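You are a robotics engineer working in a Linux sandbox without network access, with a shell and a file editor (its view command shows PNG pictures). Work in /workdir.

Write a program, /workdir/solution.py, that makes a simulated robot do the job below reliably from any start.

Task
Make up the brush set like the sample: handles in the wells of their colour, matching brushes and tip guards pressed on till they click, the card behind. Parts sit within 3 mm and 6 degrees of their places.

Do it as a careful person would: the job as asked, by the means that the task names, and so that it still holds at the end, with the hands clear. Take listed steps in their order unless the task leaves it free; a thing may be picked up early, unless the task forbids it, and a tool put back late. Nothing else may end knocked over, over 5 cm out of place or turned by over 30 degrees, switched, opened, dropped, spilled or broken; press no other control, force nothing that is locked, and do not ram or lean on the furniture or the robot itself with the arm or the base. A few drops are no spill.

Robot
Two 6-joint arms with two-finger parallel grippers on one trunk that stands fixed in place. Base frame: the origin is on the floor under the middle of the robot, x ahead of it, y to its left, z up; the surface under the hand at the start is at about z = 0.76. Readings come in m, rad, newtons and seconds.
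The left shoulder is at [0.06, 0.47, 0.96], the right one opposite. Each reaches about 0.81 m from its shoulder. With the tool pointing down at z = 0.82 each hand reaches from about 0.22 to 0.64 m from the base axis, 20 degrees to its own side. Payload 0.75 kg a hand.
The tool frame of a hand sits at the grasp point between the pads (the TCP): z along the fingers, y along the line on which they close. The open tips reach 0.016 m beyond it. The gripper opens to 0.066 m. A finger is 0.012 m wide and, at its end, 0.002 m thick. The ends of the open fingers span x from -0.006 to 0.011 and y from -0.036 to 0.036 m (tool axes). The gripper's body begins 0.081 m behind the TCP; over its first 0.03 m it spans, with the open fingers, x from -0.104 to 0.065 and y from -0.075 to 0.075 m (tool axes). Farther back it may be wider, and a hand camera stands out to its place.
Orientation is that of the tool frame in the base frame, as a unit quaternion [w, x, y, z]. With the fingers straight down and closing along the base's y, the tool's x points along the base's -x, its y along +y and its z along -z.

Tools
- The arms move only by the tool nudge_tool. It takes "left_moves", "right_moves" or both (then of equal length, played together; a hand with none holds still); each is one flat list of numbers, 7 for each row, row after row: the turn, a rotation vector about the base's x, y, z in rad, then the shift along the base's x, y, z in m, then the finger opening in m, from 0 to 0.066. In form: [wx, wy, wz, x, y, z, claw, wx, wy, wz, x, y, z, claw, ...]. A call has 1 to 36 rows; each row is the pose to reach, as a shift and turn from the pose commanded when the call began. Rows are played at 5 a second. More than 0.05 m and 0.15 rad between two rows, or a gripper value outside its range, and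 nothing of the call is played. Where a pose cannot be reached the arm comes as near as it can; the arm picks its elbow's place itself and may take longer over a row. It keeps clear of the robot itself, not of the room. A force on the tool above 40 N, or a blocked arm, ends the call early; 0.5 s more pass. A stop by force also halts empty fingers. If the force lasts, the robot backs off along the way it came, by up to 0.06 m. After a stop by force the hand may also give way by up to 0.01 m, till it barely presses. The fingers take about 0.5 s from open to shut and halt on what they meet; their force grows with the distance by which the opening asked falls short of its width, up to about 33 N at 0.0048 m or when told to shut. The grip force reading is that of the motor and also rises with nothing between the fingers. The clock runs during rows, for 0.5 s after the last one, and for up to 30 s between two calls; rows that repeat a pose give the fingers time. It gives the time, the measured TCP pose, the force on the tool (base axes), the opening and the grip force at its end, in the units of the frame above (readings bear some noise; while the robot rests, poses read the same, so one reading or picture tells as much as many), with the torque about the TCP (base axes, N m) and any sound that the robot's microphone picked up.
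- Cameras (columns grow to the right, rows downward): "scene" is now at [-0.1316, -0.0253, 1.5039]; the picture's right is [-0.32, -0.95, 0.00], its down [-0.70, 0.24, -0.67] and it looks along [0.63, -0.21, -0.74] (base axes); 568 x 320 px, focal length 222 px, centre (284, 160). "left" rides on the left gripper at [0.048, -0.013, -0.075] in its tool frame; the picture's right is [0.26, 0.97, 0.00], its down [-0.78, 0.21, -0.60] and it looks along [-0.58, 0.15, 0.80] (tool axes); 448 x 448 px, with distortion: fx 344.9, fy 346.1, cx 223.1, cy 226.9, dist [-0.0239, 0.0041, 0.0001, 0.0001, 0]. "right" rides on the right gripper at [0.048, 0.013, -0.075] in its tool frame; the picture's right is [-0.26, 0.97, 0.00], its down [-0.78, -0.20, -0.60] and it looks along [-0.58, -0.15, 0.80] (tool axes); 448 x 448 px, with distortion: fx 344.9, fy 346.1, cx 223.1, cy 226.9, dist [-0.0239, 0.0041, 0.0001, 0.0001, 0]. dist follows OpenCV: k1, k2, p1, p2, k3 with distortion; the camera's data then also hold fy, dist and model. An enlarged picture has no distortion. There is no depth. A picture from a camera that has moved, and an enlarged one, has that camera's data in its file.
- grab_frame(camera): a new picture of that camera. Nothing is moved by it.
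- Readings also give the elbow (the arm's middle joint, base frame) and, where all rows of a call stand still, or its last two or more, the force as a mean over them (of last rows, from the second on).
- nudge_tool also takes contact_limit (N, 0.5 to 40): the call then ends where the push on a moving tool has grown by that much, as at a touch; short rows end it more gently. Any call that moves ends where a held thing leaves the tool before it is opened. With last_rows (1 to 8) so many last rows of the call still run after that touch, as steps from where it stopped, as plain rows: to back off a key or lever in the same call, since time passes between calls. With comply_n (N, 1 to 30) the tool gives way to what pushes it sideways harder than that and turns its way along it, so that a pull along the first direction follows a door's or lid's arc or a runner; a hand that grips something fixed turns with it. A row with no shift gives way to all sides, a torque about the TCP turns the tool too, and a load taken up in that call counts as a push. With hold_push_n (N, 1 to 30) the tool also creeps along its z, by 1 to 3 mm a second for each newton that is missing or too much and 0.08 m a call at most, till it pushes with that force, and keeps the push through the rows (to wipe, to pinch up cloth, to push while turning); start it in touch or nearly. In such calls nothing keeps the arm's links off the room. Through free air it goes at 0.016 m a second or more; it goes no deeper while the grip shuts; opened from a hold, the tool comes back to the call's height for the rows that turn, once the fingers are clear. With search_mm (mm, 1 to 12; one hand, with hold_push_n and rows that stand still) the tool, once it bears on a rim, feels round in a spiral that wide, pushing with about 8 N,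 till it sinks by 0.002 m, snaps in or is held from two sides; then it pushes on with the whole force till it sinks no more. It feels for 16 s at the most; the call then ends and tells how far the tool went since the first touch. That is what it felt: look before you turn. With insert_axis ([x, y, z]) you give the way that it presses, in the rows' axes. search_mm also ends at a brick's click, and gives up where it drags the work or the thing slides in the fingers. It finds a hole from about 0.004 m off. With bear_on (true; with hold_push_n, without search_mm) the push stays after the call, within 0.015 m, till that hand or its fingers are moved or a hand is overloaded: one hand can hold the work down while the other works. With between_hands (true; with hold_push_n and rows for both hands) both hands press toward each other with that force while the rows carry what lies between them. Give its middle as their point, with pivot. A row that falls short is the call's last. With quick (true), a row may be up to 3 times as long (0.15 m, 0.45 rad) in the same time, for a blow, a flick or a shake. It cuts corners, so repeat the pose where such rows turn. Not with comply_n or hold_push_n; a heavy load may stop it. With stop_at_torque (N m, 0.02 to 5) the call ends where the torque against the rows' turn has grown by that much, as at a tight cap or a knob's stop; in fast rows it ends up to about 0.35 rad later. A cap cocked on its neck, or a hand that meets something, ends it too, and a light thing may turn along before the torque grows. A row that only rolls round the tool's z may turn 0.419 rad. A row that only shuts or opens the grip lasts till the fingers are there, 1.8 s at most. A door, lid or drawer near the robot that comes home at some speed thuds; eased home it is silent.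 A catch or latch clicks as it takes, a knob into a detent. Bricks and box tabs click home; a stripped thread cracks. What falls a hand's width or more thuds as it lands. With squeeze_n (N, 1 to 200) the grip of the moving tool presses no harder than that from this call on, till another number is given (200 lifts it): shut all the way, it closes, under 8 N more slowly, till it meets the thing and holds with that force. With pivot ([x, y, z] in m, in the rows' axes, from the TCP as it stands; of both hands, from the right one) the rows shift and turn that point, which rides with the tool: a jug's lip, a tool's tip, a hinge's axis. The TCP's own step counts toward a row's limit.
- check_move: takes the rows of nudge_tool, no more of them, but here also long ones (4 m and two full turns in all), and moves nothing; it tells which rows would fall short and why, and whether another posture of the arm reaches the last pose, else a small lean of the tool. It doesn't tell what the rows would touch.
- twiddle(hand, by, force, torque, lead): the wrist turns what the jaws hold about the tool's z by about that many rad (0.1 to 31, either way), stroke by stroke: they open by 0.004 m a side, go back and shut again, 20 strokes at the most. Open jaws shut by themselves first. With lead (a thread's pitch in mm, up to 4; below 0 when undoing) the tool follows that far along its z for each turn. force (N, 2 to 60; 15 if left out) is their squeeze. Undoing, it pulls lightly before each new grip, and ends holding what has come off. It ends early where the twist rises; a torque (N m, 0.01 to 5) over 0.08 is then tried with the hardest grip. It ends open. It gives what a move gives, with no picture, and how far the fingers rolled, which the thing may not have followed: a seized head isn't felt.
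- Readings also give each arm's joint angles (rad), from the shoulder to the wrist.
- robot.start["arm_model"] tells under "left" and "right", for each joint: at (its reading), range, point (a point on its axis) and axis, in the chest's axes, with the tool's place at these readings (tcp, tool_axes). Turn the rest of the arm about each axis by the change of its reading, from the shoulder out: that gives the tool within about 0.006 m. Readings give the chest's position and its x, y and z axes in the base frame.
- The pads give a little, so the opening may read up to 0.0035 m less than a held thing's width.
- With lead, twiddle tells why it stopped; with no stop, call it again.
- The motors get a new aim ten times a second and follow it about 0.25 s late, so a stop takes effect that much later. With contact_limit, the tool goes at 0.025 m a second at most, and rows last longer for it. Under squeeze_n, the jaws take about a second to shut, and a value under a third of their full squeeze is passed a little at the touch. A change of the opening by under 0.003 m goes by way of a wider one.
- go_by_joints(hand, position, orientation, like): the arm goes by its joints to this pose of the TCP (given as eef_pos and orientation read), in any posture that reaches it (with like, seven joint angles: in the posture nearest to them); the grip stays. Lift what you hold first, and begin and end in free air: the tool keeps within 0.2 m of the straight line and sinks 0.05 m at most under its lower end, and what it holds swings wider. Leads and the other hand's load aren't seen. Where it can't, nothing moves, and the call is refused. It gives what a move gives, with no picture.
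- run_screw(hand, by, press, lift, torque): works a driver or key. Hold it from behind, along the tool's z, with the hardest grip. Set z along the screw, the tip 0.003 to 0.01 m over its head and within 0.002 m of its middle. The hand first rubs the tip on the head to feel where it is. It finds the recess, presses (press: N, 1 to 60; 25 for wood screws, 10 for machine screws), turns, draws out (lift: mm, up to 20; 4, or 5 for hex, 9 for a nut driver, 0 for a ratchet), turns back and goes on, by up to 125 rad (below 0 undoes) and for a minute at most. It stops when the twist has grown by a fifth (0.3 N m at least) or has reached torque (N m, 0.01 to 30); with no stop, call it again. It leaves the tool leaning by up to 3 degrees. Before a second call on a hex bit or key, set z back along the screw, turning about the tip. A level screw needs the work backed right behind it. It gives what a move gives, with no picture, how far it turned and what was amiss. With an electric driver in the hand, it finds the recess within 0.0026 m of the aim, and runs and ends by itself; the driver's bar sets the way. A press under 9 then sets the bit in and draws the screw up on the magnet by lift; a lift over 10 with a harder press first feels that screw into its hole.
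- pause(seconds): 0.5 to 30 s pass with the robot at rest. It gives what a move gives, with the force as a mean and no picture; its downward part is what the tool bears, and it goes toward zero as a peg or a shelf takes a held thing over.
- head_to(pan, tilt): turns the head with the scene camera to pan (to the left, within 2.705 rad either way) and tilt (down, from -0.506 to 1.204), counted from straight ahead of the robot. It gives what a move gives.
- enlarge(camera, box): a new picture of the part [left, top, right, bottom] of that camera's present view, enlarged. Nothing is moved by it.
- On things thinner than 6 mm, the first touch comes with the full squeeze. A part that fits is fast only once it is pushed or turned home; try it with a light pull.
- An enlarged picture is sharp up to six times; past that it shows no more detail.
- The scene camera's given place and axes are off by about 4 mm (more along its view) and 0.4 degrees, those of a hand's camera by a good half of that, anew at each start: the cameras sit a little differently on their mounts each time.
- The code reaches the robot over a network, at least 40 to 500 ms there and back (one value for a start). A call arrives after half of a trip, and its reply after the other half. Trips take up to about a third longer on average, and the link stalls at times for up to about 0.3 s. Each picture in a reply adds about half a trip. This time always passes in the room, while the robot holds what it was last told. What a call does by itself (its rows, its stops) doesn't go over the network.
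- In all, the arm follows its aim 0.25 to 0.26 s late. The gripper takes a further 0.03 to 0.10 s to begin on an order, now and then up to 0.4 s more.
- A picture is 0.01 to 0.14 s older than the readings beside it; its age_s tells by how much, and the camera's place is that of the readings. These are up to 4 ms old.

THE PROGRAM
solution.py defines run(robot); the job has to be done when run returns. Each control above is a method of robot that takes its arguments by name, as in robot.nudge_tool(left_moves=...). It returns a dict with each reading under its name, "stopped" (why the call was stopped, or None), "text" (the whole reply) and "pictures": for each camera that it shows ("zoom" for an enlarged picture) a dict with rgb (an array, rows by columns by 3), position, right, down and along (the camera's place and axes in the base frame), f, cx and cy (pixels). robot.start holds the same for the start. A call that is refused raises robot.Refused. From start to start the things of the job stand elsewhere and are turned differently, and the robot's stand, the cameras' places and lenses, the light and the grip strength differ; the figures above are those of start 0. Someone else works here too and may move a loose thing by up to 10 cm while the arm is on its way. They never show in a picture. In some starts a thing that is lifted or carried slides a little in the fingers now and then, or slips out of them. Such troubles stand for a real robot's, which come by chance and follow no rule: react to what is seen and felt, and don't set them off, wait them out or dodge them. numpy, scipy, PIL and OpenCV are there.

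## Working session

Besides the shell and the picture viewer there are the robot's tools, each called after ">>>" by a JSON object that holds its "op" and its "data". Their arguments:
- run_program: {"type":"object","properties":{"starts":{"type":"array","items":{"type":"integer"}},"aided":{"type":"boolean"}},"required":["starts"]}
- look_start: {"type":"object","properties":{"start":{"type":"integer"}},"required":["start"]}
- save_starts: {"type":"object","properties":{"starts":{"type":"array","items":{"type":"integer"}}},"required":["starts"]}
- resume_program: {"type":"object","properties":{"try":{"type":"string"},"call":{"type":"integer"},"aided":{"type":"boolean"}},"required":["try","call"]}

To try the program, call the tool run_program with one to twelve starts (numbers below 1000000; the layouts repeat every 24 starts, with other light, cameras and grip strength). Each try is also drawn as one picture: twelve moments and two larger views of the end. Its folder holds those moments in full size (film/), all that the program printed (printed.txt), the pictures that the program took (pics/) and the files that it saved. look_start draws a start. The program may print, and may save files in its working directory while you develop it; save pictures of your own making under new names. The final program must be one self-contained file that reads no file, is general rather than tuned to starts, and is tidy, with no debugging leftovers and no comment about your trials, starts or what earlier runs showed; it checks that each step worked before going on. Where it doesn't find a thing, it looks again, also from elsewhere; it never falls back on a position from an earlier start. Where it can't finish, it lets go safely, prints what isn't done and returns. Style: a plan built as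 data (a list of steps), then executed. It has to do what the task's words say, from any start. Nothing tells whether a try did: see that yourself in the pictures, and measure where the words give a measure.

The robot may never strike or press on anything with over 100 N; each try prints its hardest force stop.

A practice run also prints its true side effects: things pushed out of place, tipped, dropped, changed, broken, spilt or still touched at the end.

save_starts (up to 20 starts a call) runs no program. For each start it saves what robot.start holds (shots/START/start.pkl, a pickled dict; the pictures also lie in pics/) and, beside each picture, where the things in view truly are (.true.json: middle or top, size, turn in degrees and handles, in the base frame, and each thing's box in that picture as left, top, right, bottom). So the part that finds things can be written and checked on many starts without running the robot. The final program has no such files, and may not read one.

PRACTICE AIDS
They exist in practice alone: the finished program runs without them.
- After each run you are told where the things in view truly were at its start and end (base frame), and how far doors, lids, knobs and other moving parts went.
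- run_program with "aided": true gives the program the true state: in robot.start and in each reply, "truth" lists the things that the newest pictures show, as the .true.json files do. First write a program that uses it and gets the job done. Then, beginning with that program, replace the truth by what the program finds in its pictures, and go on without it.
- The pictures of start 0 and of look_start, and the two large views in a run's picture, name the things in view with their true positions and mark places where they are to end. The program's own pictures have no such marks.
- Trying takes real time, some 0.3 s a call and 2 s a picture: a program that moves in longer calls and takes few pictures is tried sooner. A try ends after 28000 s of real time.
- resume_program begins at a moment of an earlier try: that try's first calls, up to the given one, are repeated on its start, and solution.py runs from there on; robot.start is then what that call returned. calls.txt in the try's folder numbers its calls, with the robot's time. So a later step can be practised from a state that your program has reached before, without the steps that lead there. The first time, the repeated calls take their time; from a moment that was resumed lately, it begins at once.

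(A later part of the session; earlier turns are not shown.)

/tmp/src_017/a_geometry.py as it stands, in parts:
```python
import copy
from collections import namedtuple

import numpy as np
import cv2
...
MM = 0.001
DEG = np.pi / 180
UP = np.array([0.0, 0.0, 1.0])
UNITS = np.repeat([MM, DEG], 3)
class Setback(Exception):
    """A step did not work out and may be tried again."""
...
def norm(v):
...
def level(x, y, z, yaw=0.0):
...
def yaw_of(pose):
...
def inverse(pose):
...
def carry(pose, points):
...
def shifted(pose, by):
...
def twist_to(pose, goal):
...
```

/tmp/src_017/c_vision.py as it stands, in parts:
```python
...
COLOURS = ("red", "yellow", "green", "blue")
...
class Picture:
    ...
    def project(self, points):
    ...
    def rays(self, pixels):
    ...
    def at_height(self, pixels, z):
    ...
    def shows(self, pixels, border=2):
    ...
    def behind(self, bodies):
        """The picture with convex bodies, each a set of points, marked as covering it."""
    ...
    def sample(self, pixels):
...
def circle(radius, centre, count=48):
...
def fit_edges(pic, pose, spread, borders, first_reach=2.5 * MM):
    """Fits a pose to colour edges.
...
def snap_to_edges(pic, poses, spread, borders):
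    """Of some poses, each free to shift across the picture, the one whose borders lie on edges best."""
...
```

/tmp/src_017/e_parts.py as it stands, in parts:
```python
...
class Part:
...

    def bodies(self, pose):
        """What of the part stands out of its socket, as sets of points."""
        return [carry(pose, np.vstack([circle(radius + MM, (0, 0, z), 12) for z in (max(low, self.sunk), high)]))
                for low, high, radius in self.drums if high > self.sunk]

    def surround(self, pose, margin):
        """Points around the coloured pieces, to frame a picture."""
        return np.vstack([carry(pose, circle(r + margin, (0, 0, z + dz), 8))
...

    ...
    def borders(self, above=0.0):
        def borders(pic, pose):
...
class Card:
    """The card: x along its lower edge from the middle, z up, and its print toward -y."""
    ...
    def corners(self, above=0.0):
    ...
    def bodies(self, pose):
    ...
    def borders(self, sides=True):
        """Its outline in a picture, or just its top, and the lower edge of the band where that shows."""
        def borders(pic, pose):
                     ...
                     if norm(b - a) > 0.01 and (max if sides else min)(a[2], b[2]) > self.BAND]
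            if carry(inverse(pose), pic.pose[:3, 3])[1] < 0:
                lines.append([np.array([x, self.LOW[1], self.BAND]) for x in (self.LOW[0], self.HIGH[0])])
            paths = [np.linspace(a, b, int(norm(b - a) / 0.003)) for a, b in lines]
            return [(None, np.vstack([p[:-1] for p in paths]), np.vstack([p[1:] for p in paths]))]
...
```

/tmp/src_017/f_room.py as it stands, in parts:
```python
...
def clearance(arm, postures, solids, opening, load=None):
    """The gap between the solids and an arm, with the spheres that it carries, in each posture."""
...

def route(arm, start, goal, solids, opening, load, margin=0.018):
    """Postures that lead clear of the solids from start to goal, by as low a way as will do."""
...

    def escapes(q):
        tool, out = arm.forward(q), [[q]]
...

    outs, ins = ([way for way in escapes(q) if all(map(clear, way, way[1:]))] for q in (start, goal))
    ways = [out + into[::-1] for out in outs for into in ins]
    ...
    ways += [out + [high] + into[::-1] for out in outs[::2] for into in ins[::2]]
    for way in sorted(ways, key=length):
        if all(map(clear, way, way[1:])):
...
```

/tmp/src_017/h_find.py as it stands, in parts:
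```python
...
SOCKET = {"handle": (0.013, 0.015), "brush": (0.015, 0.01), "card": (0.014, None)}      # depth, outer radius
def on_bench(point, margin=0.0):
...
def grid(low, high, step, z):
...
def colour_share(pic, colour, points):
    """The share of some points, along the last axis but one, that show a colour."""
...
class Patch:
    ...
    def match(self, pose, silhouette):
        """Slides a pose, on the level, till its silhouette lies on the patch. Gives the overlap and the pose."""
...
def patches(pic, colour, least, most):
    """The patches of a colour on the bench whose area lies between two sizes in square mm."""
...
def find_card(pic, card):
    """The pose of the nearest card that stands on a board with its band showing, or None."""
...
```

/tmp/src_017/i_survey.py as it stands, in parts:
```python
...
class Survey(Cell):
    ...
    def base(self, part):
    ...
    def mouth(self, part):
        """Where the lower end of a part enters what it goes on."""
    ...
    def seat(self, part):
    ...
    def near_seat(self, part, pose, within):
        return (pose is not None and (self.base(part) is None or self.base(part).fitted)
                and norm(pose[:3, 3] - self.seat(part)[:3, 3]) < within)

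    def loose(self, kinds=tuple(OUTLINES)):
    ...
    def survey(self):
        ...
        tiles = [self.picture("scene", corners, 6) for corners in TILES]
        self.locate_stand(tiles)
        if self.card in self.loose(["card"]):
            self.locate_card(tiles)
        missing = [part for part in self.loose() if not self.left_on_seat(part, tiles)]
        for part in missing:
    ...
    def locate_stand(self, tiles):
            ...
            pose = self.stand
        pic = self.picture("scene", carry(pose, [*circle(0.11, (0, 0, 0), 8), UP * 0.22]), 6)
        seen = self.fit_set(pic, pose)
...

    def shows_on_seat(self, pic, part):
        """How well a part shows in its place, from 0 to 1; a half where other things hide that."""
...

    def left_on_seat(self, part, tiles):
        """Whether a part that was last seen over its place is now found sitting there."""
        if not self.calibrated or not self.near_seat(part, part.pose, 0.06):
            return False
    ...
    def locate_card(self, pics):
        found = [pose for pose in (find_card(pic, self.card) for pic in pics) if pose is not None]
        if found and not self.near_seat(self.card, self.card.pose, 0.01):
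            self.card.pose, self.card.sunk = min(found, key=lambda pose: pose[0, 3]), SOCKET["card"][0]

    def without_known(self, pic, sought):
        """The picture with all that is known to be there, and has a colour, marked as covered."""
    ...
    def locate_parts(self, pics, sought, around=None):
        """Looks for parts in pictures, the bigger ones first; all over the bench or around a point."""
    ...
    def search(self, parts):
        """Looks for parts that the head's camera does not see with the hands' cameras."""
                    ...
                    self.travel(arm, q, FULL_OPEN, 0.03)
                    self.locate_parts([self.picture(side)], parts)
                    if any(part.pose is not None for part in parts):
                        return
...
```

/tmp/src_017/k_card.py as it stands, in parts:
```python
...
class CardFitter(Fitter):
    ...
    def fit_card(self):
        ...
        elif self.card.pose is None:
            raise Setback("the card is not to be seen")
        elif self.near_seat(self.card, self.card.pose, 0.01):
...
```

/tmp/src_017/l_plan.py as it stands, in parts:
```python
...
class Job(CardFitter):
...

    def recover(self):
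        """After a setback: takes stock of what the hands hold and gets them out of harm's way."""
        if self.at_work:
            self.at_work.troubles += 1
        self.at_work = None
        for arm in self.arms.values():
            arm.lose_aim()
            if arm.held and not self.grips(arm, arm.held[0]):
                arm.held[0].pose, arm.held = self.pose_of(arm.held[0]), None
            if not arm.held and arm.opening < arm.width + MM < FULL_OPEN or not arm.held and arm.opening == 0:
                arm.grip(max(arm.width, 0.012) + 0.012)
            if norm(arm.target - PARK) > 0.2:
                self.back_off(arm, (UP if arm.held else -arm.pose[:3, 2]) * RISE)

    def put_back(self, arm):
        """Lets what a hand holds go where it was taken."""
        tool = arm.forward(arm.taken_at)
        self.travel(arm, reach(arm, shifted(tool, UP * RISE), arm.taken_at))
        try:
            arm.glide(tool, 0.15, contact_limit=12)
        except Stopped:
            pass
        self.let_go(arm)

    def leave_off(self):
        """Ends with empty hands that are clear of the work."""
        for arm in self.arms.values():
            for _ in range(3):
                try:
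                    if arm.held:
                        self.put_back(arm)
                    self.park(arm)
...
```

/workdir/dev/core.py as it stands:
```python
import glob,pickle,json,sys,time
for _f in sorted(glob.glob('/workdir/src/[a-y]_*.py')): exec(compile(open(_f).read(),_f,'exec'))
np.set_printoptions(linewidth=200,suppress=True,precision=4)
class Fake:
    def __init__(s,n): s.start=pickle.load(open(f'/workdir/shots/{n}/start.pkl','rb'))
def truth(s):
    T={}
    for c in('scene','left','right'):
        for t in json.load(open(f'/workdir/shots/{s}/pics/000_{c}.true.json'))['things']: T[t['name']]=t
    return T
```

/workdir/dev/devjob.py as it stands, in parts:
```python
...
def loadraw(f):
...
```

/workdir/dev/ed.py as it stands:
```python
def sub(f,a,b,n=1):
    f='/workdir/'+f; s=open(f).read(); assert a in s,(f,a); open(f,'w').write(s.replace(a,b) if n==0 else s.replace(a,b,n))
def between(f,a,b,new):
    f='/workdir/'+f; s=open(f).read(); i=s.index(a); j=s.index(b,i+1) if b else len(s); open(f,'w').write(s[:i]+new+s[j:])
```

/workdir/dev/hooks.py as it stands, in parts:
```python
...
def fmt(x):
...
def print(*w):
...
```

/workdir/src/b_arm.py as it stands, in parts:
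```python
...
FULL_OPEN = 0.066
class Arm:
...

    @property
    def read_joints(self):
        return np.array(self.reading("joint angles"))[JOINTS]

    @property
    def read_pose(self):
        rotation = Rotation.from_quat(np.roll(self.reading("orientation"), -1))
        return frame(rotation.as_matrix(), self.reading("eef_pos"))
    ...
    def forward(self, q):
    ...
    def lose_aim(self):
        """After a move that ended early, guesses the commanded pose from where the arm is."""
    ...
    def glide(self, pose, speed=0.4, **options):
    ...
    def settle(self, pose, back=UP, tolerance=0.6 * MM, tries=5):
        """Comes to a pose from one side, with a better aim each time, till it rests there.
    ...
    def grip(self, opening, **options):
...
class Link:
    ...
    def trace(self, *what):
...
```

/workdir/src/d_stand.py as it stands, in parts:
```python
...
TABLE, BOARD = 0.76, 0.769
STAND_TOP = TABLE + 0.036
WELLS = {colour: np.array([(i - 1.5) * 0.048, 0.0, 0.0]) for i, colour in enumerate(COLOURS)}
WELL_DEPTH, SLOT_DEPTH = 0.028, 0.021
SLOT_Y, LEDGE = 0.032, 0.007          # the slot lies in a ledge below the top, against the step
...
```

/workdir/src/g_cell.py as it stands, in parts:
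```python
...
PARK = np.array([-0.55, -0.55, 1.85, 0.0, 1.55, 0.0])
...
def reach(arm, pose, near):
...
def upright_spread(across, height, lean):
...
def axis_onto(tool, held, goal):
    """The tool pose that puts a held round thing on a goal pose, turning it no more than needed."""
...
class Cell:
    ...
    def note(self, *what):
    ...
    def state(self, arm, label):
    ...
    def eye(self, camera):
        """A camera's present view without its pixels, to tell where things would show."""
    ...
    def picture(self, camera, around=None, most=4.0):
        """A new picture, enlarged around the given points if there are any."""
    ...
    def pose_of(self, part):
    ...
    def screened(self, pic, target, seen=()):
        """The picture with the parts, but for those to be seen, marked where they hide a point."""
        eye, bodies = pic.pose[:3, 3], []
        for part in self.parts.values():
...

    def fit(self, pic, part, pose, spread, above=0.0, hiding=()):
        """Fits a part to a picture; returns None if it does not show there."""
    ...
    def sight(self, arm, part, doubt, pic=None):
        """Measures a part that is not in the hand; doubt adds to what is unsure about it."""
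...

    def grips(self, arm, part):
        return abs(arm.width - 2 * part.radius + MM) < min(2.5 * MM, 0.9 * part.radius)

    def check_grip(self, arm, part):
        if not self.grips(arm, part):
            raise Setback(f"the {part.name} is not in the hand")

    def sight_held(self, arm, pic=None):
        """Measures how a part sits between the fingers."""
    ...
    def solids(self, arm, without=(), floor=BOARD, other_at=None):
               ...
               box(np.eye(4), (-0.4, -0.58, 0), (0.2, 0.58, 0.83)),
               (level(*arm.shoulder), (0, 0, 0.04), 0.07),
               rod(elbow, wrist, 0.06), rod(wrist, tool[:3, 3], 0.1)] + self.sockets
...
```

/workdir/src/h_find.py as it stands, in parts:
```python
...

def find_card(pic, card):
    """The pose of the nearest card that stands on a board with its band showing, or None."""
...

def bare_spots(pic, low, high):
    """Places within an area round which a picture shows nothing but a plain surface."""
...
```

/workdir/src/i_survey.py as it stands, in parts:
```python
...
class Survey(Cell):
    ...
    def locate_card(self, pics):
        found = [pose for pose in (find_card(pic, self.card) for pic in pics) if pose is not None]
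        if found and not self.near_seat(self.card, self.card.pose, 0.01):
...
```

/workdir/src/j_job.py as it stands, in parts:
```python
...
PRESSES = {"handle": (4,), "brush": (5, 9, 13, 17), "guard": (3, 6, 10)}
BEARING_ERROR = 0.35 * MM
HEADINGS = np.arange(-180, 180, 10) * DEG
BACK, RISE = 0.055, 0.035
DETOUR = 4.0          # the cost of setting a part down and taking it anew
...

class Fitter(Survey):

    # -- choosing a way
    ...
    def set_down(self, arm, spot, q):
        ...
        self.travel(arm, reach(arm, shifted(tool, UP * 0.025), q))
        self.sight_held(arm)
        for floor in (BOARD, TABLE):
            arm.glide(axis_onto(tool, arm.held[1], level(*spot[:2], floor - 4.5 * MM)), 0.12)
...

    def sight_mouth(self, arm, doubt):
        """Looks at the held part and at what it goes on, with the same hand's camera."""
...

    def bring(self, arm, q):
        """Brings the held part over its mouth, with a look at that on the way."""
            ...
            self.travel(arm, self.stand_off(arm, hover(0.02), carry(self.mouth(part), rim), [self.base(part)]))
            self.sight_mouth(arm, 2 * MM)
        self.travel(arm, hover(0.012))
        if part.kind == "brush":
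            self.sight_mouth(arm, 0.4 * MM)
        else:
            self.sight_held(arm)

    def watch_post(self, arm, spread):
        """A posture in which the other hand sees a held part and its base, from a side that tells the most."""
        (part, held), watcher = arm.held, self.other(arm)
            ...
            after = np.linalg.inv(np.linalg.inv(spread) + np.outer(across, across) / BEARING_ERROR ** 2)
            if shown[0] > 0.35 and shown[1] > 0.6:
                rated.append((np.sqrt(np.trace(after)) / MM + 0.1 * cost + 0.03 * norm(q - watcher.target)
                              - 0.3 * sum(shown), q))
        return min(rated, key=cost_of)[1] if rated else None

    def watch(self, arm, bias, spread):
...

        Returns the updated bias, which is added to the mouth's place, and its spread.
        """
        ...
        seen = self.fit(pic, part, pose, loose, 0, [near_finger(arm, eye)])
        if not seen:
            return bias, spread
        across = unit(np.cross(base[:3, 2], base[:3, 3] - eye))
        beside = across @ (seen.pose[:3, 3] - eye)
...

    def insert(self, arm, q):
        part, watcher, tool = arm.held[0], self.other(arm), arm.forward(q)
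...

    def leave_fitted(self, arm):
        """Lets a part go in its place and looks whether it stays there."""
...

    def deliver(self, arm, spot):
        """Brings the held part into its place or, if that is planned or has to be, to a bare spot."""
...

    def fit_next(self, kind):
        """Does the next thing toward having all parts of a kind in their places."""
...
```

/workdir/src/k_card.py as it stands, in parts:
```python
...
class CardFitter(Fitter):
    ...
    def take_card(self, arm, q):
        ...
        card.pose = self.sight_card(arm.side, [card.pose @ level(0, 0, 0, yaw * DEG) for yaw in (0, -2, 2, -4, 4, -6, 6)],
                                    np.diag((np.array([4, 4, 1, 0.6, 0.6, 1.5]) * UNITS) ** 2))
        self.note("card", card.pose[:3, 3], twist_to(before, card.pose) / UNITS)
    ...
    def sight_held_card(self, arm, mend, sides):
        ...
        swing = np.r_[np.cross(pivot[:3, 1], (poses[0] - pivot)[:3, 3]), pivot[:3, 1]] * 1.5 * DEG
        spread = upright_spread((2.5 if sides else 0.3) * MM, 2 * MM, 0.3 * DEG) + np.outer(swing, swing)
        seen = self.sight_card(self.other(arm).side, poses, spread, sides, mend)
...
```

View /workdir/v.png

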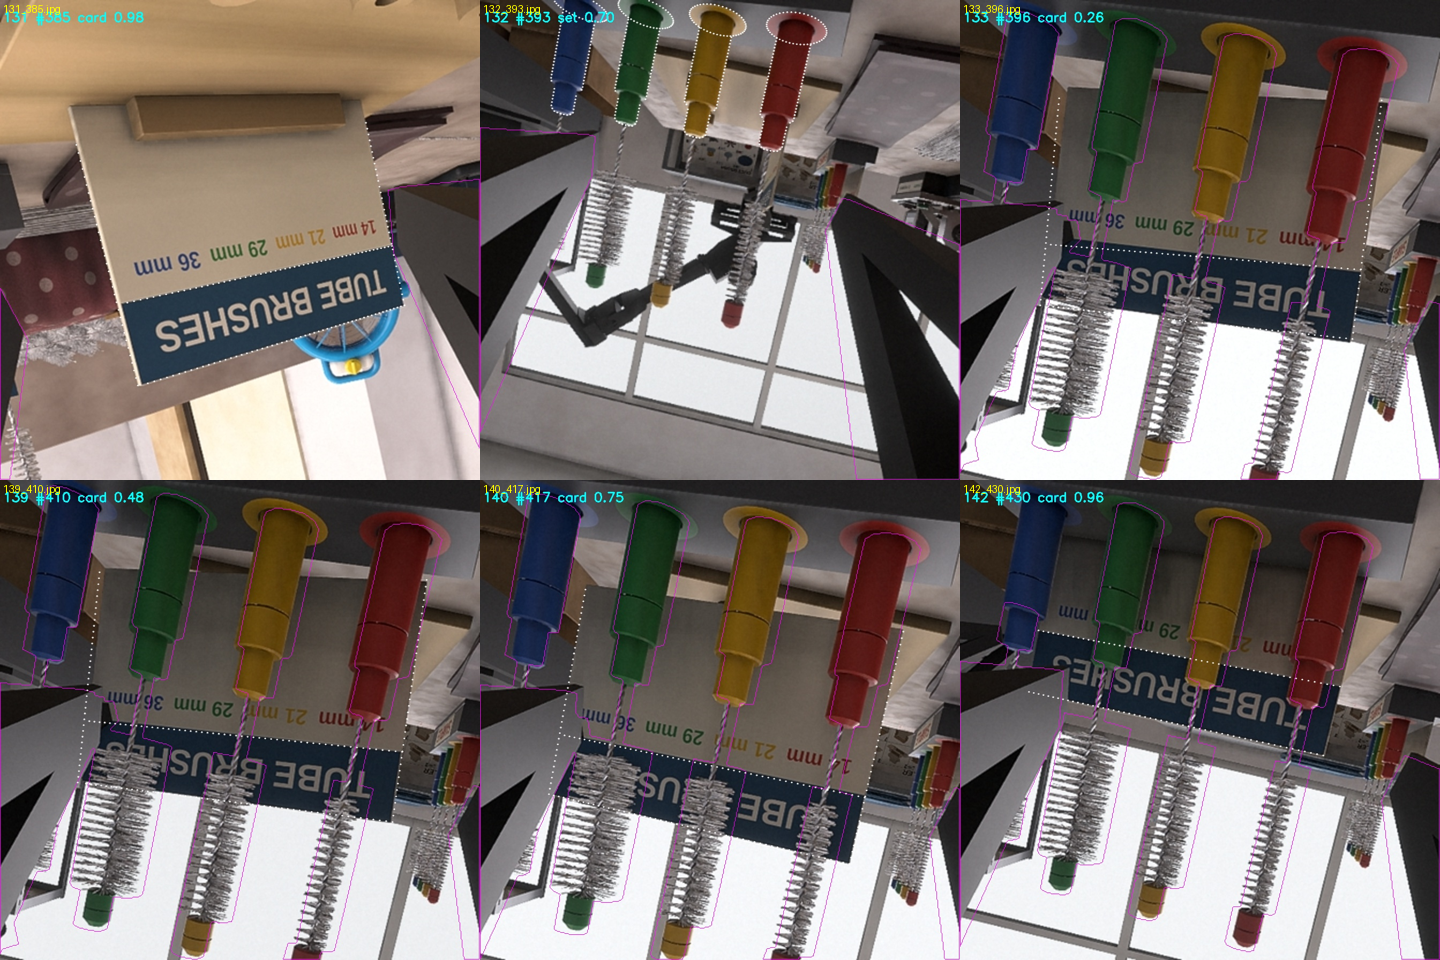

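```bash
cd /workdir/dev; python3 - <<'E'
from ed import *
between('src/e_parts.py','            if carry(inverse(pose), pic.pose[:3, 3])[1] < 0:','            paths = [np.linspace(a, b, int(norm(b - a) / 0.003))','''            face = np.copysign(self.HIGH[1], carry(inverse(pose), pic.pose[:3, 3])[1])
            lines.append([np.array([x, face, self.BAND]) for x in (self.LOW[0], self.HIGH[0])])
''')
sub('src/e_parts.py','and the lower edge of the band where that shows."""','and the lower edge of its band."""')
E
cat > t33.py <<'E'
from devjob import *
card=Card()
for d in sorted(glob.glob('/workdir/runs/01[78]_start*')):
    out=[]
    for f in sorted(glob.glob(d+'/raw/*.pkl'))[-40:]:
        lab=pickle.load(open(f,'rb'))[2]
        if not lab.startswith('card'): continue
        pic,pose,label=loadraw(f)
        card.sunk=0 if out else .014
        r=[]
        for sp in (upright_spread(2.5*MM,2*MM,.3*DEG),upright_spread(3*MM,2*MM,1.2*DEG)):
            b=card.borders(pose[2,3]>0.78 or not out)
            p,_,sh=fit_edges(pic,snap_to_edges(pic,[pose],sp,b),sp,b,1.5*MM); r.append('%.2f'%sh)
        out.append(label[5:]+'>'+'/'.join(r)+fmt(twist_to(np.eye(4),inverse(pose)@p)/UNITS)*(len(out)==1 or float(label[5:])<.6))
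    print(d[-7:],*out)
E
python3 t33.py
```

```text
_start0 0.98>0.97/0.97 0.96>0.96/0.98[0.3,-1.4,0.2,-0.3,-0.2,-0.7] 1.00>1.00/1.00 1.00>1.00/1.00
_start1 0.92>0.97/0.98 0.97>0.92/0.94[-0.8,1.3,0.1,0.0,0.1,-0.6] 0.96>0.98/0.98 0.98>1.00/1.00
start13 0.67>0.67/0.94 0.86>0.90/0.88[-0.5,-1.6,-0.1,0.5,-0.2,0.9] 1.00>1.00/1.00 0.99>0.99/0.99
start17
start26 0.95>0.97/0.97 0.66>0.67/0.92[-0.4,-3.2,-0.0,0.3,-0.3,1.8] 0.91>0.99/0.99 0.93>0.90/0.92
start27 0.97>0.97/0.97 0.64>0.73/0.91[-0.6,-2.6,-0.1,0.6,-0.3,1.4] 0.89>1.00/1.00 0.99>0.99/0.99
start28
start29 0.98>0.99/0.98 0.26>0.46/0.89[-3.8,-1.8,-0.9,0.9,2.1,2.0] 0.48>0.81/0.81[-0.5,-2.3,-0.3,0.5,0.6,0.2] 0.75>0.75/0.93 0.93>0.96/0.96 0.96>0.95/0.95
start30 0.75>0.83/0.92 0.97>0.97/1.00[0.2,-0.9,0.0,-0.6,-0.2,-0.4] 0.98>0.98/0.98 1.00>0.98/0.98
start31 0.78>0.97/0.98 0.75>0.58/0.99[0.6,-0.1,-0.5,0.1,0.1,1.3] 0.98>0.99/0.99 0.98>0.99/1.00
start33 0.98>0.97/0.98 0.88>0.88/0.88[-0.4,-0.6,0.0,0.4,0.0,0.5] 0.79>0.81/0.80 0.98>0.87/0.93 0.76>0.73/0.76 0.78>0.75/0.81 0.97>0.96/0.97 1.00>0.97/0.97
start41 0.97>0.66/0.95 0.74>0.79/0.80[-0.6,-1.5,-0.0,0.4,-0.1,0.8] 1.00>1.00/1.00 1.00>1.00/1.00
```

```bash
cd /workdir; grep -v "settle\|spots\|CHECK" runs/018_start28/log.txt | sed -n '/TROUBLE/,$p' | cut -c1-150 | head -70
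```

```text
 150.5 #93 TROUBLE the blue handle is not in the hand @ fit_next>grasp>shut_on>check_grip
 155.1 #96 SURVEY
 160.8 #101 stand score 3.156
 160.8 #102 set [1.5,-0.2,0.2,-0.0,-0.2,0.1] 0.8969
 160.8 #102 found green brush [0.3573,-0.3152,0.7690] True 0.015 0.7334
 160.8 #102 found green guard [0.4103,0.1686,0.7690] True 0 0.6336
 160.8 #102 found blue handle [0.5067,0.1144,0.7690] True 0.013 0.8419
 160.8 #102 found blue brush [0.3525,-0.4231,0.7690] True 0.015 0.6988
 160.8 #102 found blue guard [0.4113,0.0605,0.7690] True 0 0.5495
 160.8 #102 found yellow handle [0.5024,0.1684,0.7690] True 0.013 0.9375
 160.8 #102 found yellow brush [0.3490,-0.4758,0.7690] True 0.015 0.8614
 160.8 #102 found yellow guard [0.3996,0.0949,0.7690] True 0 0.729
 160.8 #102 found red brush [0.3542,-0.3690,0.7690] True 0.015 1.01
 160.8 #102 found red guard [0.4111,0.0070,0.7690] True 0 0.7886
 160.8 #102 plan yellow handle left 4.356 [0.6,0.6,1.4,0.0,0.8,-0.1] 0.016 [0.3180,0.0000,0.7690]
 172.0 #104 sight yellow handle [0.5012,0.1738,0.7651] [-1.2,5.5,-3.9,0.3,-0.7,-0.0] 1
 175.2 #107 sight yellow handle [0.5001,0.1739,0.7653] [-0.1,-0.4,-1.1,0.1,0.2,-0.0] 0.9846
 176.6 #108   at e [-0.7,-0.2,-0.5] w37.4 F [-4.9,3.9,1.2] 
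 177.9 #109   shut e [0.4,-1.3,0.2] w18.2 F [-5.9,4.6,0.5] 
 179.3 #110   up e [-2.4,0.6,-3.0] w18.2 F [0.5,-1.0,-4.9] 
 179.3 #111 held yellow handle [-1.0,-0.7,-0.5,-0.8,-0.4,0.2] 0.0182 0.9817
 183.0 #113 held yellow handle [0.1,1.1,0.2,0.1,0.1,0.0] 0.0182 0.9381
 185.4 #114   down e [-0.8,-1.3,1.7] w18.2 F [0.1,-1.1,2.0] 
 186.6 #115   down e [-0.9,-1.4,2.5] w18.2 F [0.2,0.3,4.8] 
 190.6 #119 sight yellow handle [0.3183,-0.0015,0.7584] [1.0,0.2,0.4,-0.1,-0.8,0.1] 0.8679
 190.6 #119 plan yellow handle right 0.1635 [1.1,0.6,1.5,-0.0,0.8,0.1] 0.016 None
 201.8 #123 sight yellow handle [0.3210,-0.0015,0.7603] [2.7,-0.0,2.0,0.2,1.4,-0.0] 1
 205.0 #126 sight yellow handle [0.3208,-0.0018,0.7607] [-0.2,-0.3,0.4,-0.0,-0.0,0.1] 0.9748
 206.4 #127   at e [-0.3,-0.8,1.0] w36.8 F [-3.0,-5.5,2.1] 
 207.8 #128   shut e [0.1,0.3,1.4] w19.1 F [-2.4,-3.9,1.8] 
 209.4 #129   up e [-0.1,-1.3,-2.7] w19.1 F [0.8,0.7,-3.9] 
 209.4 #130 held yellow handle [-0.8,0.0,-0.8,0.0,-0.5,-0.0] 0.0191 0.9597
 212.4 #132 held yellow handle [0.4,-0.1,0.4,-0.1,0.1,0.1] 0.0191 0.9444
 212.4 #132 stand [0.9,-0.6,1.3,-0.1,-0.1,-0.0] 0.9917
 214.1 #134 held yellow handle [-0.5,-0.3,-0.3,0.1,-0.2,0.1] 0.0191 0.8047
 217.8 #136   over e [-0.3,-0.4,-0.5] w19.1 F [-0.1,0.3,2.6] off [-0.4,-0.5,3.5]
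 219.2 #137   enter e [0.3,-0.6,0.3] w19.1 F [1.0,1.4,2.7] off [0.3,-0.7,-5.7]
 220.2 #138   enter e [0.6,-0.5,0.1] w19.1 F [1.0,0.3,2.2] off [0.4,-0.5,-8.9]
 221.8 #139   down e [0.4,-0.5,-0.7] w19.1 F [0.1,0.9,1.6] off [0.3,-0.7,-28.7]
 222.8 #140   press 4 e [0.5,-0.3,-1.2] w19.1 F [1.7,0.7,10.2] off [0.6,-0.3,-29.2]
 227.6 #145 sight yellow handle [0.3904,-0.1843,0.7689] [-0.5,-0.2,0.3,-0.4,-0.2,0.0] 0.7769
 227.6 #145 fitted yellow handle [-0.0,-0.5,-0.7,-0.6,-0.3,-90.0]
 227.6 #145 plan None None 40 None None None
 236.2 #148 found blue handle [0.4992,0.1210,0.7690] True 0.013 0.9275
 240.3 #150 sight blue handle [0.5012,0.1215,0.7664] [-1.0,2.1,1.9,-0.5,0.7,0.0] 1
 240.3 #150 plan blue handle left 4.881 [0.9,0.7,1.5,-1.0,0.8,1.8] 0.016 None
 243.7 #152 sight blue handle [0.5005,0.1212,0.7667] [-0.6,-0.3,0.4,0.2,0.3,-0.0] 0.9774
 250.4 #157 sight blue handle [0.4999,0.1210,0.7671] [-0.1,0.0,0.1,-0.2,0.2,-0.0] 0.9398
 251.9 #158   at e [0.5,0.3,0.3] w37.0 F [-5.4,6.1,2.1] 
 253.3 #159   shut e [1.1,-0.4,0.2] w16.6 F [-5.2,5.8,2.7] 
 254.7 #160   up e [-0.2,1.4,-3.9] w16.4 F [-0.2,0.1,-4.9] 
 254.7 #160 TROUBLE the blue handle is not in the hand @ fit_next>sight_held>check_grip
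 257.3 #162 SURVEY
 264.4 #167 stand score 3.258
 264.4 #168 set [0.5,0.4,-0.9,0.2,-0.1,0.1] 0.8353
 264.4 #168 found green brush [0.3573,-0.3154,0.7690] True 0.015 0.7314
 264.4 #168 found green guard [0.4092,0.1687,0.7690] True 0 0.613
 264.4 #168 found yellow brush [0.3493,-0.4760,0.7690] True 0.015 0.8616
 264.4 #168 found yellow guard [0.3991,0.0948,0.7690] True 0 0.7425
 264.4 #168 found blue brush [0.3525,-0.4230,0.7690] True 0.015 0.6918
 264.4 #168 found blue guard [0.4098,0.0605,0.7690] True 0 0.5669
 264.4 #168 found red brush [0.3542,-0.3690,0.7690] True 0.015 1.006
 264.4 #168 found red guard [0.4106,0.0068,0.7690] True 0 0.8226
 264.4 #168 TROUBLE the blue handle is not in the hand @ fit_next>sight_held>check_grip
 272.2 #170   > nudge_tool None heard: thud
 272.2 #170 SURVEY
 272.2 #173 stand score 3.257
 272.2 #174 set [0.5,0.4,-0.9,0.2,-0.1,0.1] 0.8353
 272.2 #174 found green brush [0.3573,-0.3152,0.7690] True 0.015 0.7334
 272.2 #174 found green guard [0.4092,0.1686,0.7690] True 0 0.613
```

View /workdir/runs/018_start28/film.png

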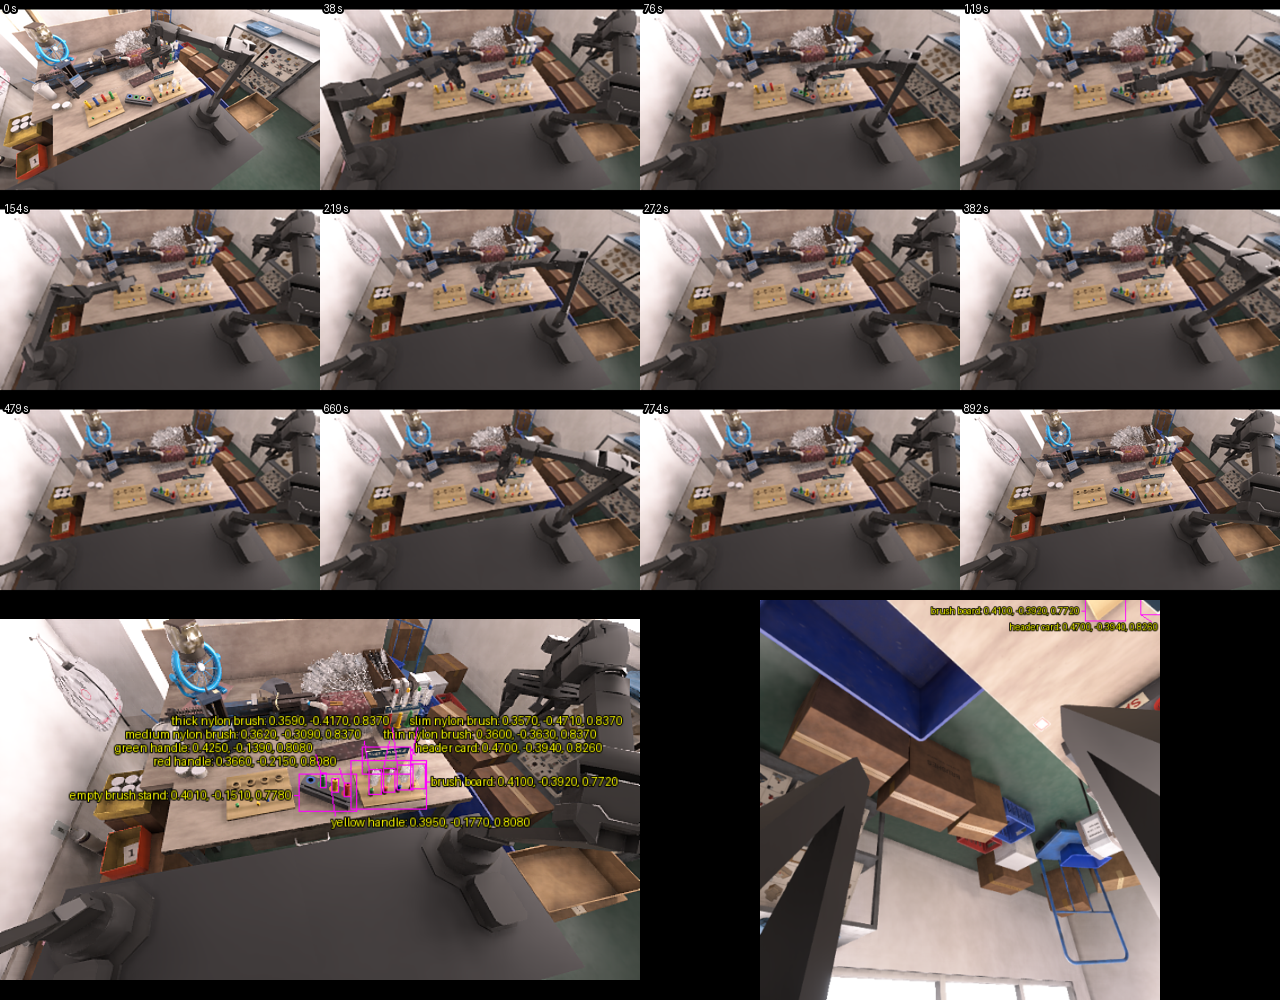

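```bash
cd /workdir/dev; python3 - <<'E'
from ed import *
sub('src/a_geometry.py','from collections import namedtuple\n','from collections import namedtuple\nfrom contextlib import suppress\n')
# --- routes: a wide berth first
between('src/f_room.py','def route(arm','    def escapes(q):','''def route(arm, start, goal, solids, opening, load, margin):
    """Postures that lead from start to goal clear of the solids, if possible by twice the margin."""
    ends = arm.forward(np.array([start, goal]))[:, :3, 3]
    at_ends = clearance(arm, [start, goal], solids, opening, load) - 1.5 * MM
    berths = {}

    def berth(a, b):
        """The least gap on the way between two postures, but for what the two ends make unavoidable."""
        key = frozenset((a.tobytes(), b.tobytes()))
        if key not in berths:
            way, least = np.linspace(a, b, int(np.abs(b - a).max() / 0.025) + 2), 1.0
            away = np.linalg.norm(arm.forward(way)[:, None, :3, 3] - ends, axis=-1)
            unavoidable = (at_ends + 0.2 * np.maximum(away - 0.01, 0)).min(1)
            for k in (2, 0, 4, 1, 3):
                if k < len(way) and least >= margin:
                    gap = clearance(arm, way[k::5], solids, opening, load)
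                    least = gap[gap < unavoidable[k::5]].min(initial=least)
            berths[key] = least
        return berths[key]

    def clear(*way, by=margin):
        return all(berth(a, b) >= by for a, b in zip(way, way[1:]))

''')
sub('src/f_room.py','if all(map(clear, way, way[1:]))] for q','if clear(*way)] for q')
between('src/f_room.py','    for way in sorted(ways, key=length):','    dice = ','''    ways.sort(key=length)
    for by, choice in ((2 * margin, ways[:200]), (margin, ways)):
        for way in choice:
            if clear(*way, by=by):
                return way[1:]
''')
# --- card hides what lies beyond its plane
sub('src/e_parts.py','''    def surround(self, pose, margin):
        """Points around the coloured''','''    def in_front(self, pose, eye, target):
        """Its bodies that may hide a point from an eye."""
        return [body for body in self.bodies(pose) if norm(body.mean(0) - eye) < norm(target - eye) + 0.005]

    def surround(self, pose, margin):
        """Points around the coloured''')
sub('src/e_parts.py','''    def bodies(self, pose):
        return [carry(pose, self.corners(self.sunk))]
''','''    def in_front(self, pose, eye, target):
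        between = np.prod(carry(inverse(pose), [eye, target])[:, 1]) < 0
        return [carry(pose, self.corners(self.sunk))] if between else []
''')
between('src/g_cell.py','        eye, bodies = pic.pose[:3, 3], []','    def fit(self','''        return pic.behind([body for part in self.parts.values() if part not in seen and part.pose is not None
                           for body in part.in_front(self.pose_of(part), pic.pose[:3, 3], target)])

''')
# --- grip check
between('src/g_cell.py','    def grips(self','    def sight_held','''    def check_grip(self, arm, part):
        if not arm.grips or arm.width > 2 * part.radius + 2.5 * MM:
            raise Setback(f"the {part.name} is not in the hand as it should be")

''')
sub('src/b_arm.py','''    @property
    def joints(self):''','''    @property
    def grips(self):
        """Whether the fingers are shut on something."""
        return self.opening == 0 and self.width > 0.8 * MM

    @property
    def joints(self):''')
sub('src/g_cell.py','(level(*arm.shoulder), (0, 0, 0.04), 0.07),','(level(*arm.shoulder[:2], 0.9), (0, 0, 0.1), 0.08),')
# --- card finding
between('src/h_find.py','def find_card','def bare_spots','''def looks_printed(pic, pose):
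    """Whether a card's place shows light letters on a dark band, and a light sheet below that."""
    def light(low, high):
        points = [[(x, 0, z) for x in np.linspace(-0.07, 0.07, 60)] for z in np.linspace(low, high, 10)]
        return pic.sample(pic.project(carry(pose, points))).mean(-1)

    band = light(0.088, 0.109)
    dark = np.percentile(band, 25)
    return 0.2 < (band > 1.6 * dark).mean() < 0.65 and np.median(light(0.055, 0.075)) > 1.7 * dark


def has_handles(pic, pose):
    """Whether handles stand in front of a card as they do in a finished set, such as the sample."""
    marks = np.linspace(UP * 0.04, UP * 0.07, 6) + (0, -SLOT_Y, 0) + grid((-0.012,) * 2, (0.013,) * 2, 3 * MM, 0)[:, :, None]
    return sum(colour_share(pic, colour, carry(pose, marks + WELLS[colour])) for colour in COLOURS).max() > 3


def find_cards(pic, card):
    """The poses of the cards that stand on a board by themselves."""
    band = card.corners(card.BAND)

    def silhouette(pose):
        pixels = pic.project(carry(pose, band)).astype(np.float32)
        return [(band, cv2.convexHull(pixels)[:, 0])]

    for patch in patches(pic, None, 1200, 8000):
        facing = np.arctan2(*pic.rays(patch.middle)[1::-1]) - np.pi / 2
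        overlap, pose = max((patch.match(level(0, 0, BOARD, facing + yaw * DEG), silhouette)
                             for yaw in range(-70, 71, 2)), key=lambda tried: tried[0])
        if overlap > 0.56 and on_bench(pose[:3, 3]) and looks_printed(pic, pose) and not has_handles(pic, pose):
            yield pose


''')
sub('src/i_survey.py','found = [pose for pose in (find_card(pic, self.card) for pic in pics) if pose is not None]','found = [pose for pic in pics for pose in find_cards(pic, self.card)]')
sub('src/k_card.py','np.array([4, 4, 1, 0.6, 0.6, 1.5])','np.array([4, 4, 1.5, 1, 1, 2])')
sub('src/k_card.py','spread = upright_spread((2.5 if sides else 0.3) * MM, 2 * MM, 0.3 * DEG) + np.outer(swing, swing)','''spread = np.outer(swing, swing) + (upright_spread(3 * MM, 2 * MM, 1.2 * DEG) if sides else
                                           upright_spread(0.3 * MM, 2 * MM, 0.3 * DEG))''')
E
cat > t34.py <<'E'
from devjob import *
card=Card()
for d in sorted(glob.glob('/workdir/runs/01[678]_start*')):
    n=int(d.split('start')[1]); T=truth(n%24).get('header card'); k=0; out=[]
    for f in sorted(glob.glob(d+'/raw/*.pkl'))[:20]:
        pic,_,label=loadraw(f)
        if 'tile' not in label: continue
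        k+=1
        if k>3: break
        pic.covered[:]=0
        out+=[((p[:2,3]-T['centre'][:2])/MM).astype(int) for p in find_cards(pic,card)]
    print(n,*out)
E
python3 t34.py; ls /workdir/shots | tr '\n' ' '
```

```text
11 [-6  8] [-6  8]
13 [2 3] [2 3]
17 [-8  9] [-8  9]
4 [ 7 -1] [ 7 -1]
0 [-2 -5] [-2 -6]
1 [10 -1] [10 -1]
13 [2 3] [2 3]
17 [-8  9] [-8  9]
26 [-10  10] [-10  10]
27 [-4 -6] [-4 -5]
28 [-7  5] [-7  4]
29 [ 11 -14] [ 11 -14]
30 [-2  4] [-3  4]
31 [-8  6] [-8  6]
33 [-7  1]
41 [-4  6] [-4  6]
0 1 10 11 12 13 14 15 16 17 18 19 2 20 21 22 23 3 4 5 6 7 8 9 
```

```bash
cd /workdir; python3 - <<'E'
import glob,re
for d in sorted(glob.glob('runs/01[678]_start*')):
    T=open(d+'/log.txt').read().split('SURVEY')[1:3]
    o=[]
    for t in T:
        t=t.split('spots')[0]
        f=re.findall(r'found (\w+ \w+) \S+ (\w+) \S+ (\S+)',t)
        o.append((12-len(f),[f'{c} {k}' for c in ('red','yellow','green','blue') for k in ('handle','brush','guard') if f'{c} {k}' not in [x[0] for x in f]],[x[0] for x in f if x[1]=='False'],min(float(x[2]) for x in f)))
    print(d[5:],*o)
E
```

```text
016_start11
016_start13
016_start17
016_start4
017_start0 (0, [], [], 0.5533) (0, [], [], 0.5732)
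017_start1 (0, [], [], 0.6764) (0, [], [], 0.6586)
017_start13 (0, [], ['blue brush'], 0.6614) (0, [], ['blue brush'], 0.6684)
017_start17 (0, [], ['blue brush'], 0.6613) (0, [], ['blue brush'], 0.6784)
018_start26 (0, [], [], 0.7191) (0, [], [], 0.7293)
018_start27 (0, [], [], 0.6884) (0, [], [], 0.7024)
018_start28 (0, [], [], 0.5772) (0, [], [], 0.6074)
018_start29 (0, [], [], 0.5871) (0, [], [], 0.6042)
018_start30 (0, [], [], 0.7221) (0, [], [], 0.7328)
018_start31 (0, [], [], 0.6858) (0, [], [], 0.7067)
018_start33 (0, [], [], 0.577) (0, [], [], 0.5768)
018_start41 (0, [], ['blue brush'], 0.6417) (0, [], ['blue brush'], 0.6482)
```

```bash
cd /workdir/dev; python3 - <<'E'
from ed import *
# --- survey
between('src/i_survey.py','        self.locate_stand(tiles)\n','        missing = ','''        if not self.near_seat(self.card, self.card.pose, 0.01):      # in its slot, the card hides the wells
            self.locate_stand(tiles)
        self.check_fitted()
        if self.card in self.loose(["card"]):
            self.locate_card(tiles)
''')
sub('src/i_survey.py','if not self.left_on_seat(part, tiles)]','if not self.left_on_seat(part)]')
sub('src/i_survey.py','def left_on_seat(self, part, tiles):','def left_on_seat(self, part):')
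sub('src/i_survey.py','''        return (pose is not None and (self.base(part) is None or self.base(part).fitted)
                and norm''','''        return (pose is not None and self.calibrated and (self.base(part) is None or self.base(part).fitted)
                and norm''')
sub('src/i_survey.py','if not self.calibrated or not self.near_seat(part, part.pose, 0.06):','if not self.near_seat(part, part.pose, 0.06):')
between('src/i_survey.py','        pic = self.picture("scene", carry(pose, [*circle','    def shows_on_seat','''        pic = self.picture("scene", carry(pose, [*circle(0.11, (0, 0, 0), 8), UP * 0.06]), 6)
        seen = self.fit_set(pic, pose)
        seen = level(*pic.at_height(pic.project(seen[:3, 3]), STAND_TOP), yaw_of(seen))
        if not self.calibrated or norm(twist_to(self.stand, seen) / UNITS) > 2.5:
            self.move_stand(seen)

    def check_fitted(self):
        """Looks whether the handles, brushes and guards that have been fitted are still in their places."""
        fitted = [part for part in self.parts.values() if part.fitted and part is not self.card]
        if fitted:
            pic = self.picture("scene", carry(self.stand, [*circle(0.11, (0, 0, 0), 8), UP * 0.22]), 6)
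            for part in fitted:
                part.pose = self.seat(part)
            for part in fitted:
                self.note("shows", part.name, self.shows_on_seat(pic, part))
                if self.base(part) and not self.base(part).fitted or self.shows_on_seat(pic, part) < 0.35:
                    print(f"the {part.name} is not in its place")
                    part.fitted = False

''')
between('src/i_survey.py','        if found and not self.near_seat(self.card','    def without_known','''        if not self.near_seat(self.card, self.card.pose, 0.01):
            self.card.pose, self.card.sunk = min(found, key=lambda pose: pose[0, 3], default=None), SOCKET["card"][0]

''')
sub('src/i_survey.py','''                    self.locate_parts([self.picture(side)], parts)
''','''                    if self.card in parts:
                        self.locate_card([self.picture(side)])
                    else:
                        self.locate_parts([self.picture(side)], parts)
''')
sub('src/k_card.py','''            raise Setback("the card is not to be seen")''','''            self.search([self.card])''')

# --- inserting
sub('src/j_job.py','''BEARING_ERROR = 0.35 * MM
''','''BEARING_ERROR = 0.35 * MM
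CAPTURE = 1.8 * MM          # from so far beside a mouth, the chamfers lead a part in
''')
sub('src/j_job.py','''class Fitter(Survey):
''','''def best_aim(bias, spread, misses):
    """Where a mouth is the likeliest to be met, by an estimate and by the aims that have missed it."""
    places = bias + grid((-0.008,) * 2, (0.00825,) * 2, 0.5 * MM, 0)[..., :2]
    odds = (1 + ((places - bias) @ np.linalg.inv(spread) * (places - bias)).sum(-1) / 3) ** -2.5
    for miss in misses:
        odds *= 1 - 0.9 * np.exp(-(np.linalg.norm(places - miss, axis=-1) / CAPTURE) ** 4)
    return places.reshape(-1, 2)[cv2.GaussianBlur(odds, (0, 0), 1.5).argmax()]


class Fitter(Survey):
''')
sub('src/j_job.py','''        if part.kind == "brush":
            self.sight_mouth(arm, 0.4 * MM)
        else:
            self.sight_held(arm)
''','''        pic = self.picture(arm.side) if part.kind == "brush" else None
        self.sight_held(arm, pic)
        if pic:
            with suppress(Setback):
                self.sight_mouth(arm, pic, 0.4 * MM)
''')
between('src/j_job.py','    def sight_mouth','    def bring','''    def sight_mouth(self, arm, pic, doubt):
        """Measures, in a picture from a hand's camera, what the part in that hand goes on."""
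        part = arm.held[0]
        if part.kind == "handle":
            self.move_stand(self.fit_stand(pic))
        else:
            self.sight(arm, self.base(part), upright_spread(doubt, doubt / 3, 0.1 * DEG), pic)

''')
sub('src/j_job.py','''            self.sight_mouth(arm, 2 * MM)
''','''            pic = self.picture(arm.side)
            self.sight_held(arm, pic)
            self.sight_mouth(arm, pic, 2.5 * MM)
''')
sub('src/j_job.py','def watch_post(self, arm, spread):','def watch_post(self, arm, spread, shunned):')
sub('src/j_job.py','            if shown[0] > 0.35 and shown[1] > 0.6:','            if shown[0] > 0.35 and shown[1] > 0.6 and all(abs(across @ way) < np.cos(7 * DEG) for way in shunned):')
sub('src/j_job.py','''                              - 0.3 * sum(shown), q))
        return min(rated, key=cost_of)[1] if rated else None''','''                              - 0.3 * sum(shown), q, across))
        return min(rated, key=cost_of)[1:] if rated else None''')
sub('src/j_job.py','''        """A posture in which the other hand sees a held part and its base, from a side that tells the most."""''','''        """Where the other hand sees a held part and its base from the side that tells the most.

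        Returns the posture and the direction across that view, or None.
        """''')
sub('src/j_job.py','''        if not seen:
            return bias, spread
''','''        if not seen or seen.share < 0.55:
            return None
''')
sub('src/j_job.py','''        Returns the updated bias, which is added to the mouth's place, and its spread.''','''        Returns the updated bias, which is added to the mouth's place, and its spread; or None.''')
between('src/j_job.py','    def insert(self','    def leave_fitted','''    def narrow_down(self, arm, bias, spread, shunned):
        """Lets the other hand watch from several sides, till the way to the mouth is known well enough."""
        for _ in range(4):
            post = self.watch_post(arm, spread, shunned) if np.trace(spread) > (0.9 * MM) ** 2 else None
            if post is None:
                break
            self.travel(self.other(arm), post[0], FULL_OPEN, 0.025)
            seen = self.watch(arm, bias, spread)
            if seen:
                bias, spread = seen
            else:
                shunned.append(post[1])
        return bias, spread

    def insert(self, arm, q):
        """Puts the held part into its mouth; each miss makes it look again and aim elsewhere."""
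        part, tool, misses, shunned = arm.held[0], arm.forward(q), [], []
        bias, spread = np.zeros(2), np.eye(2) * (2.5 * MM if part.kind == "guard" else 0.5 * MM) ** 2

        def over(gap):
            return axis_onto(tool, arm.held[1], shifted(self.mouth(part), np.r_[aim, gap]))

        self.bring(arm, q)
        clicks = self.link.clicks
        for attempt in range(8):
            bias, spread = self.narrow_down(arm, bias, spread, shunned)
            aim = best_aim(bias, spread, misses)
            arm.settle(over(0.004), UP, 0.8 * MM, 7)
            self.state(arm, "over")
            misses.append((arm.pose @ arm.held[1] - self.mouth(part))[:2, 3])
            try:
                if self.enter(arm, over):
                    self.press_home(arm, clicks)
            except Stopped:
                self.check_grip(arm, part)
            if self.sunk(arm) > WELL_DEPTH - 5 * MM if part.kind == "handle" else self.link.clicks > clicks:
                return self.leave_fitted(arm)
            arm.glide(over(0.014), 0.3)
            self.sight_held(arm)
            spread = spread + np.eye(2) * (0.4 * MM * min(attempt + 1, 3)) ** 2
        raise Setback(f"the {part.name} does not go in")

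''')

# --- recovering
between('src/l_plan.py','    def recover(self):','    def leave_off','''    def recover(self):
        """After a setback: takes stock of what the hands hold and gets them out of harm's way."""
        part, self.at_work = self.at_work, None
        if part:
            part.troubles += 1
        for arm in self.arms.values():
            arm.lose_aim()
            if arm.held and not arm.grips:
                arm.held[0].pose, arm.held = self.pose_of(arm.held[0]), None
            if not arm.held and arm.opening == 0:
                arm.grip(arm.width + 0.016)
            if norm(arm.target - PARK) > 0.2:
                self.back_off(arm, (UP if arm.held else -arm.pose[:3, 2]) * RISE)
            if arm.held and arm.held[0].troubles % 3 == 0:
                self.put_away(arm)

    def put_away(self, arm):
        """Leaves what a hand holds on a bare spot or else where it was taken."""
        part = arm.held[0]
        if part.kind in ("handle", "guard"):
            with suppress(Setback):
                return self.stand_aside(arm, self.spots)
        tool = arm.forward(arm.taken_at)
        self.travel(arm, reach(arm, shifted(tool, UP * RISE), arm.taken_at))
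        arm.settle(shifted(tool, UP * 0.018))
        with suppress(Stopped):
            arm.glide(tool, 0.15, contact_limit=12)
        self.let_go(arm)

''')
sub('src/l_plan.py','self.put_back(arm)','self.put_away(arm)')
between('src/j_job.py','    def deliver','    def fit_next','''    def stand_aside(self, arm, spots):
        """Stands the held part on the first of some bare spots that the hand can get at."""
        part, held = arm.held
        for spot in spots:
            found = self.stances_for(arm, part, level(*spot), held)
            if found:
                return self.set_down(arm, spot, found[0][2])
        raise Setback(f"the {arm.side} hand cannot bring the {part.name} anywhere")

    def deliver(self, arm, spot):
        """Brings the held part into its place or, if that is planned or has to be, to a bare spot."""
        part, held = arm.held
        direct = self.stances_for(arm, part, self.seat(part), held)
        if direct and (spot is None and direct[0][0] < 25 or part.kind == "brush"):
            self.insert(arm, direct[0][2])
        else:
            self.stand_aside(arm, [] if part.kind == "brush" else [spot] * (spot is not None) + self.spots)

''')
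sub('src/j_job.py','''        self.sight_held(arm)
        self.deliver(arm, spot)''','''        self.at_work = arm.held[0]
        self.sight_held(arm)
        self.deliver(arm, spot)''')
E
cd ..; python3 dev/build.py dev; grep -n "grips\|margin=" src/*.py
```

```text
2407 lines
src/b_arm.py:45:    def grips(self):
src/g_cell.py:126:        if not arm.grips or arm.width > 2 * part.radius + 2.5 * MM:
src/g_cell.py:223:    def travel(self, arm, goal, opening=None, margin=0.018):
src/h_find.py:7:def on_bench(point, margin=0.0):
src/k_card.py:147:        self.travel(arm, waiting, margin=0.012)
src/l_plan.py:15:            if arm.held and not arm.grips:
```

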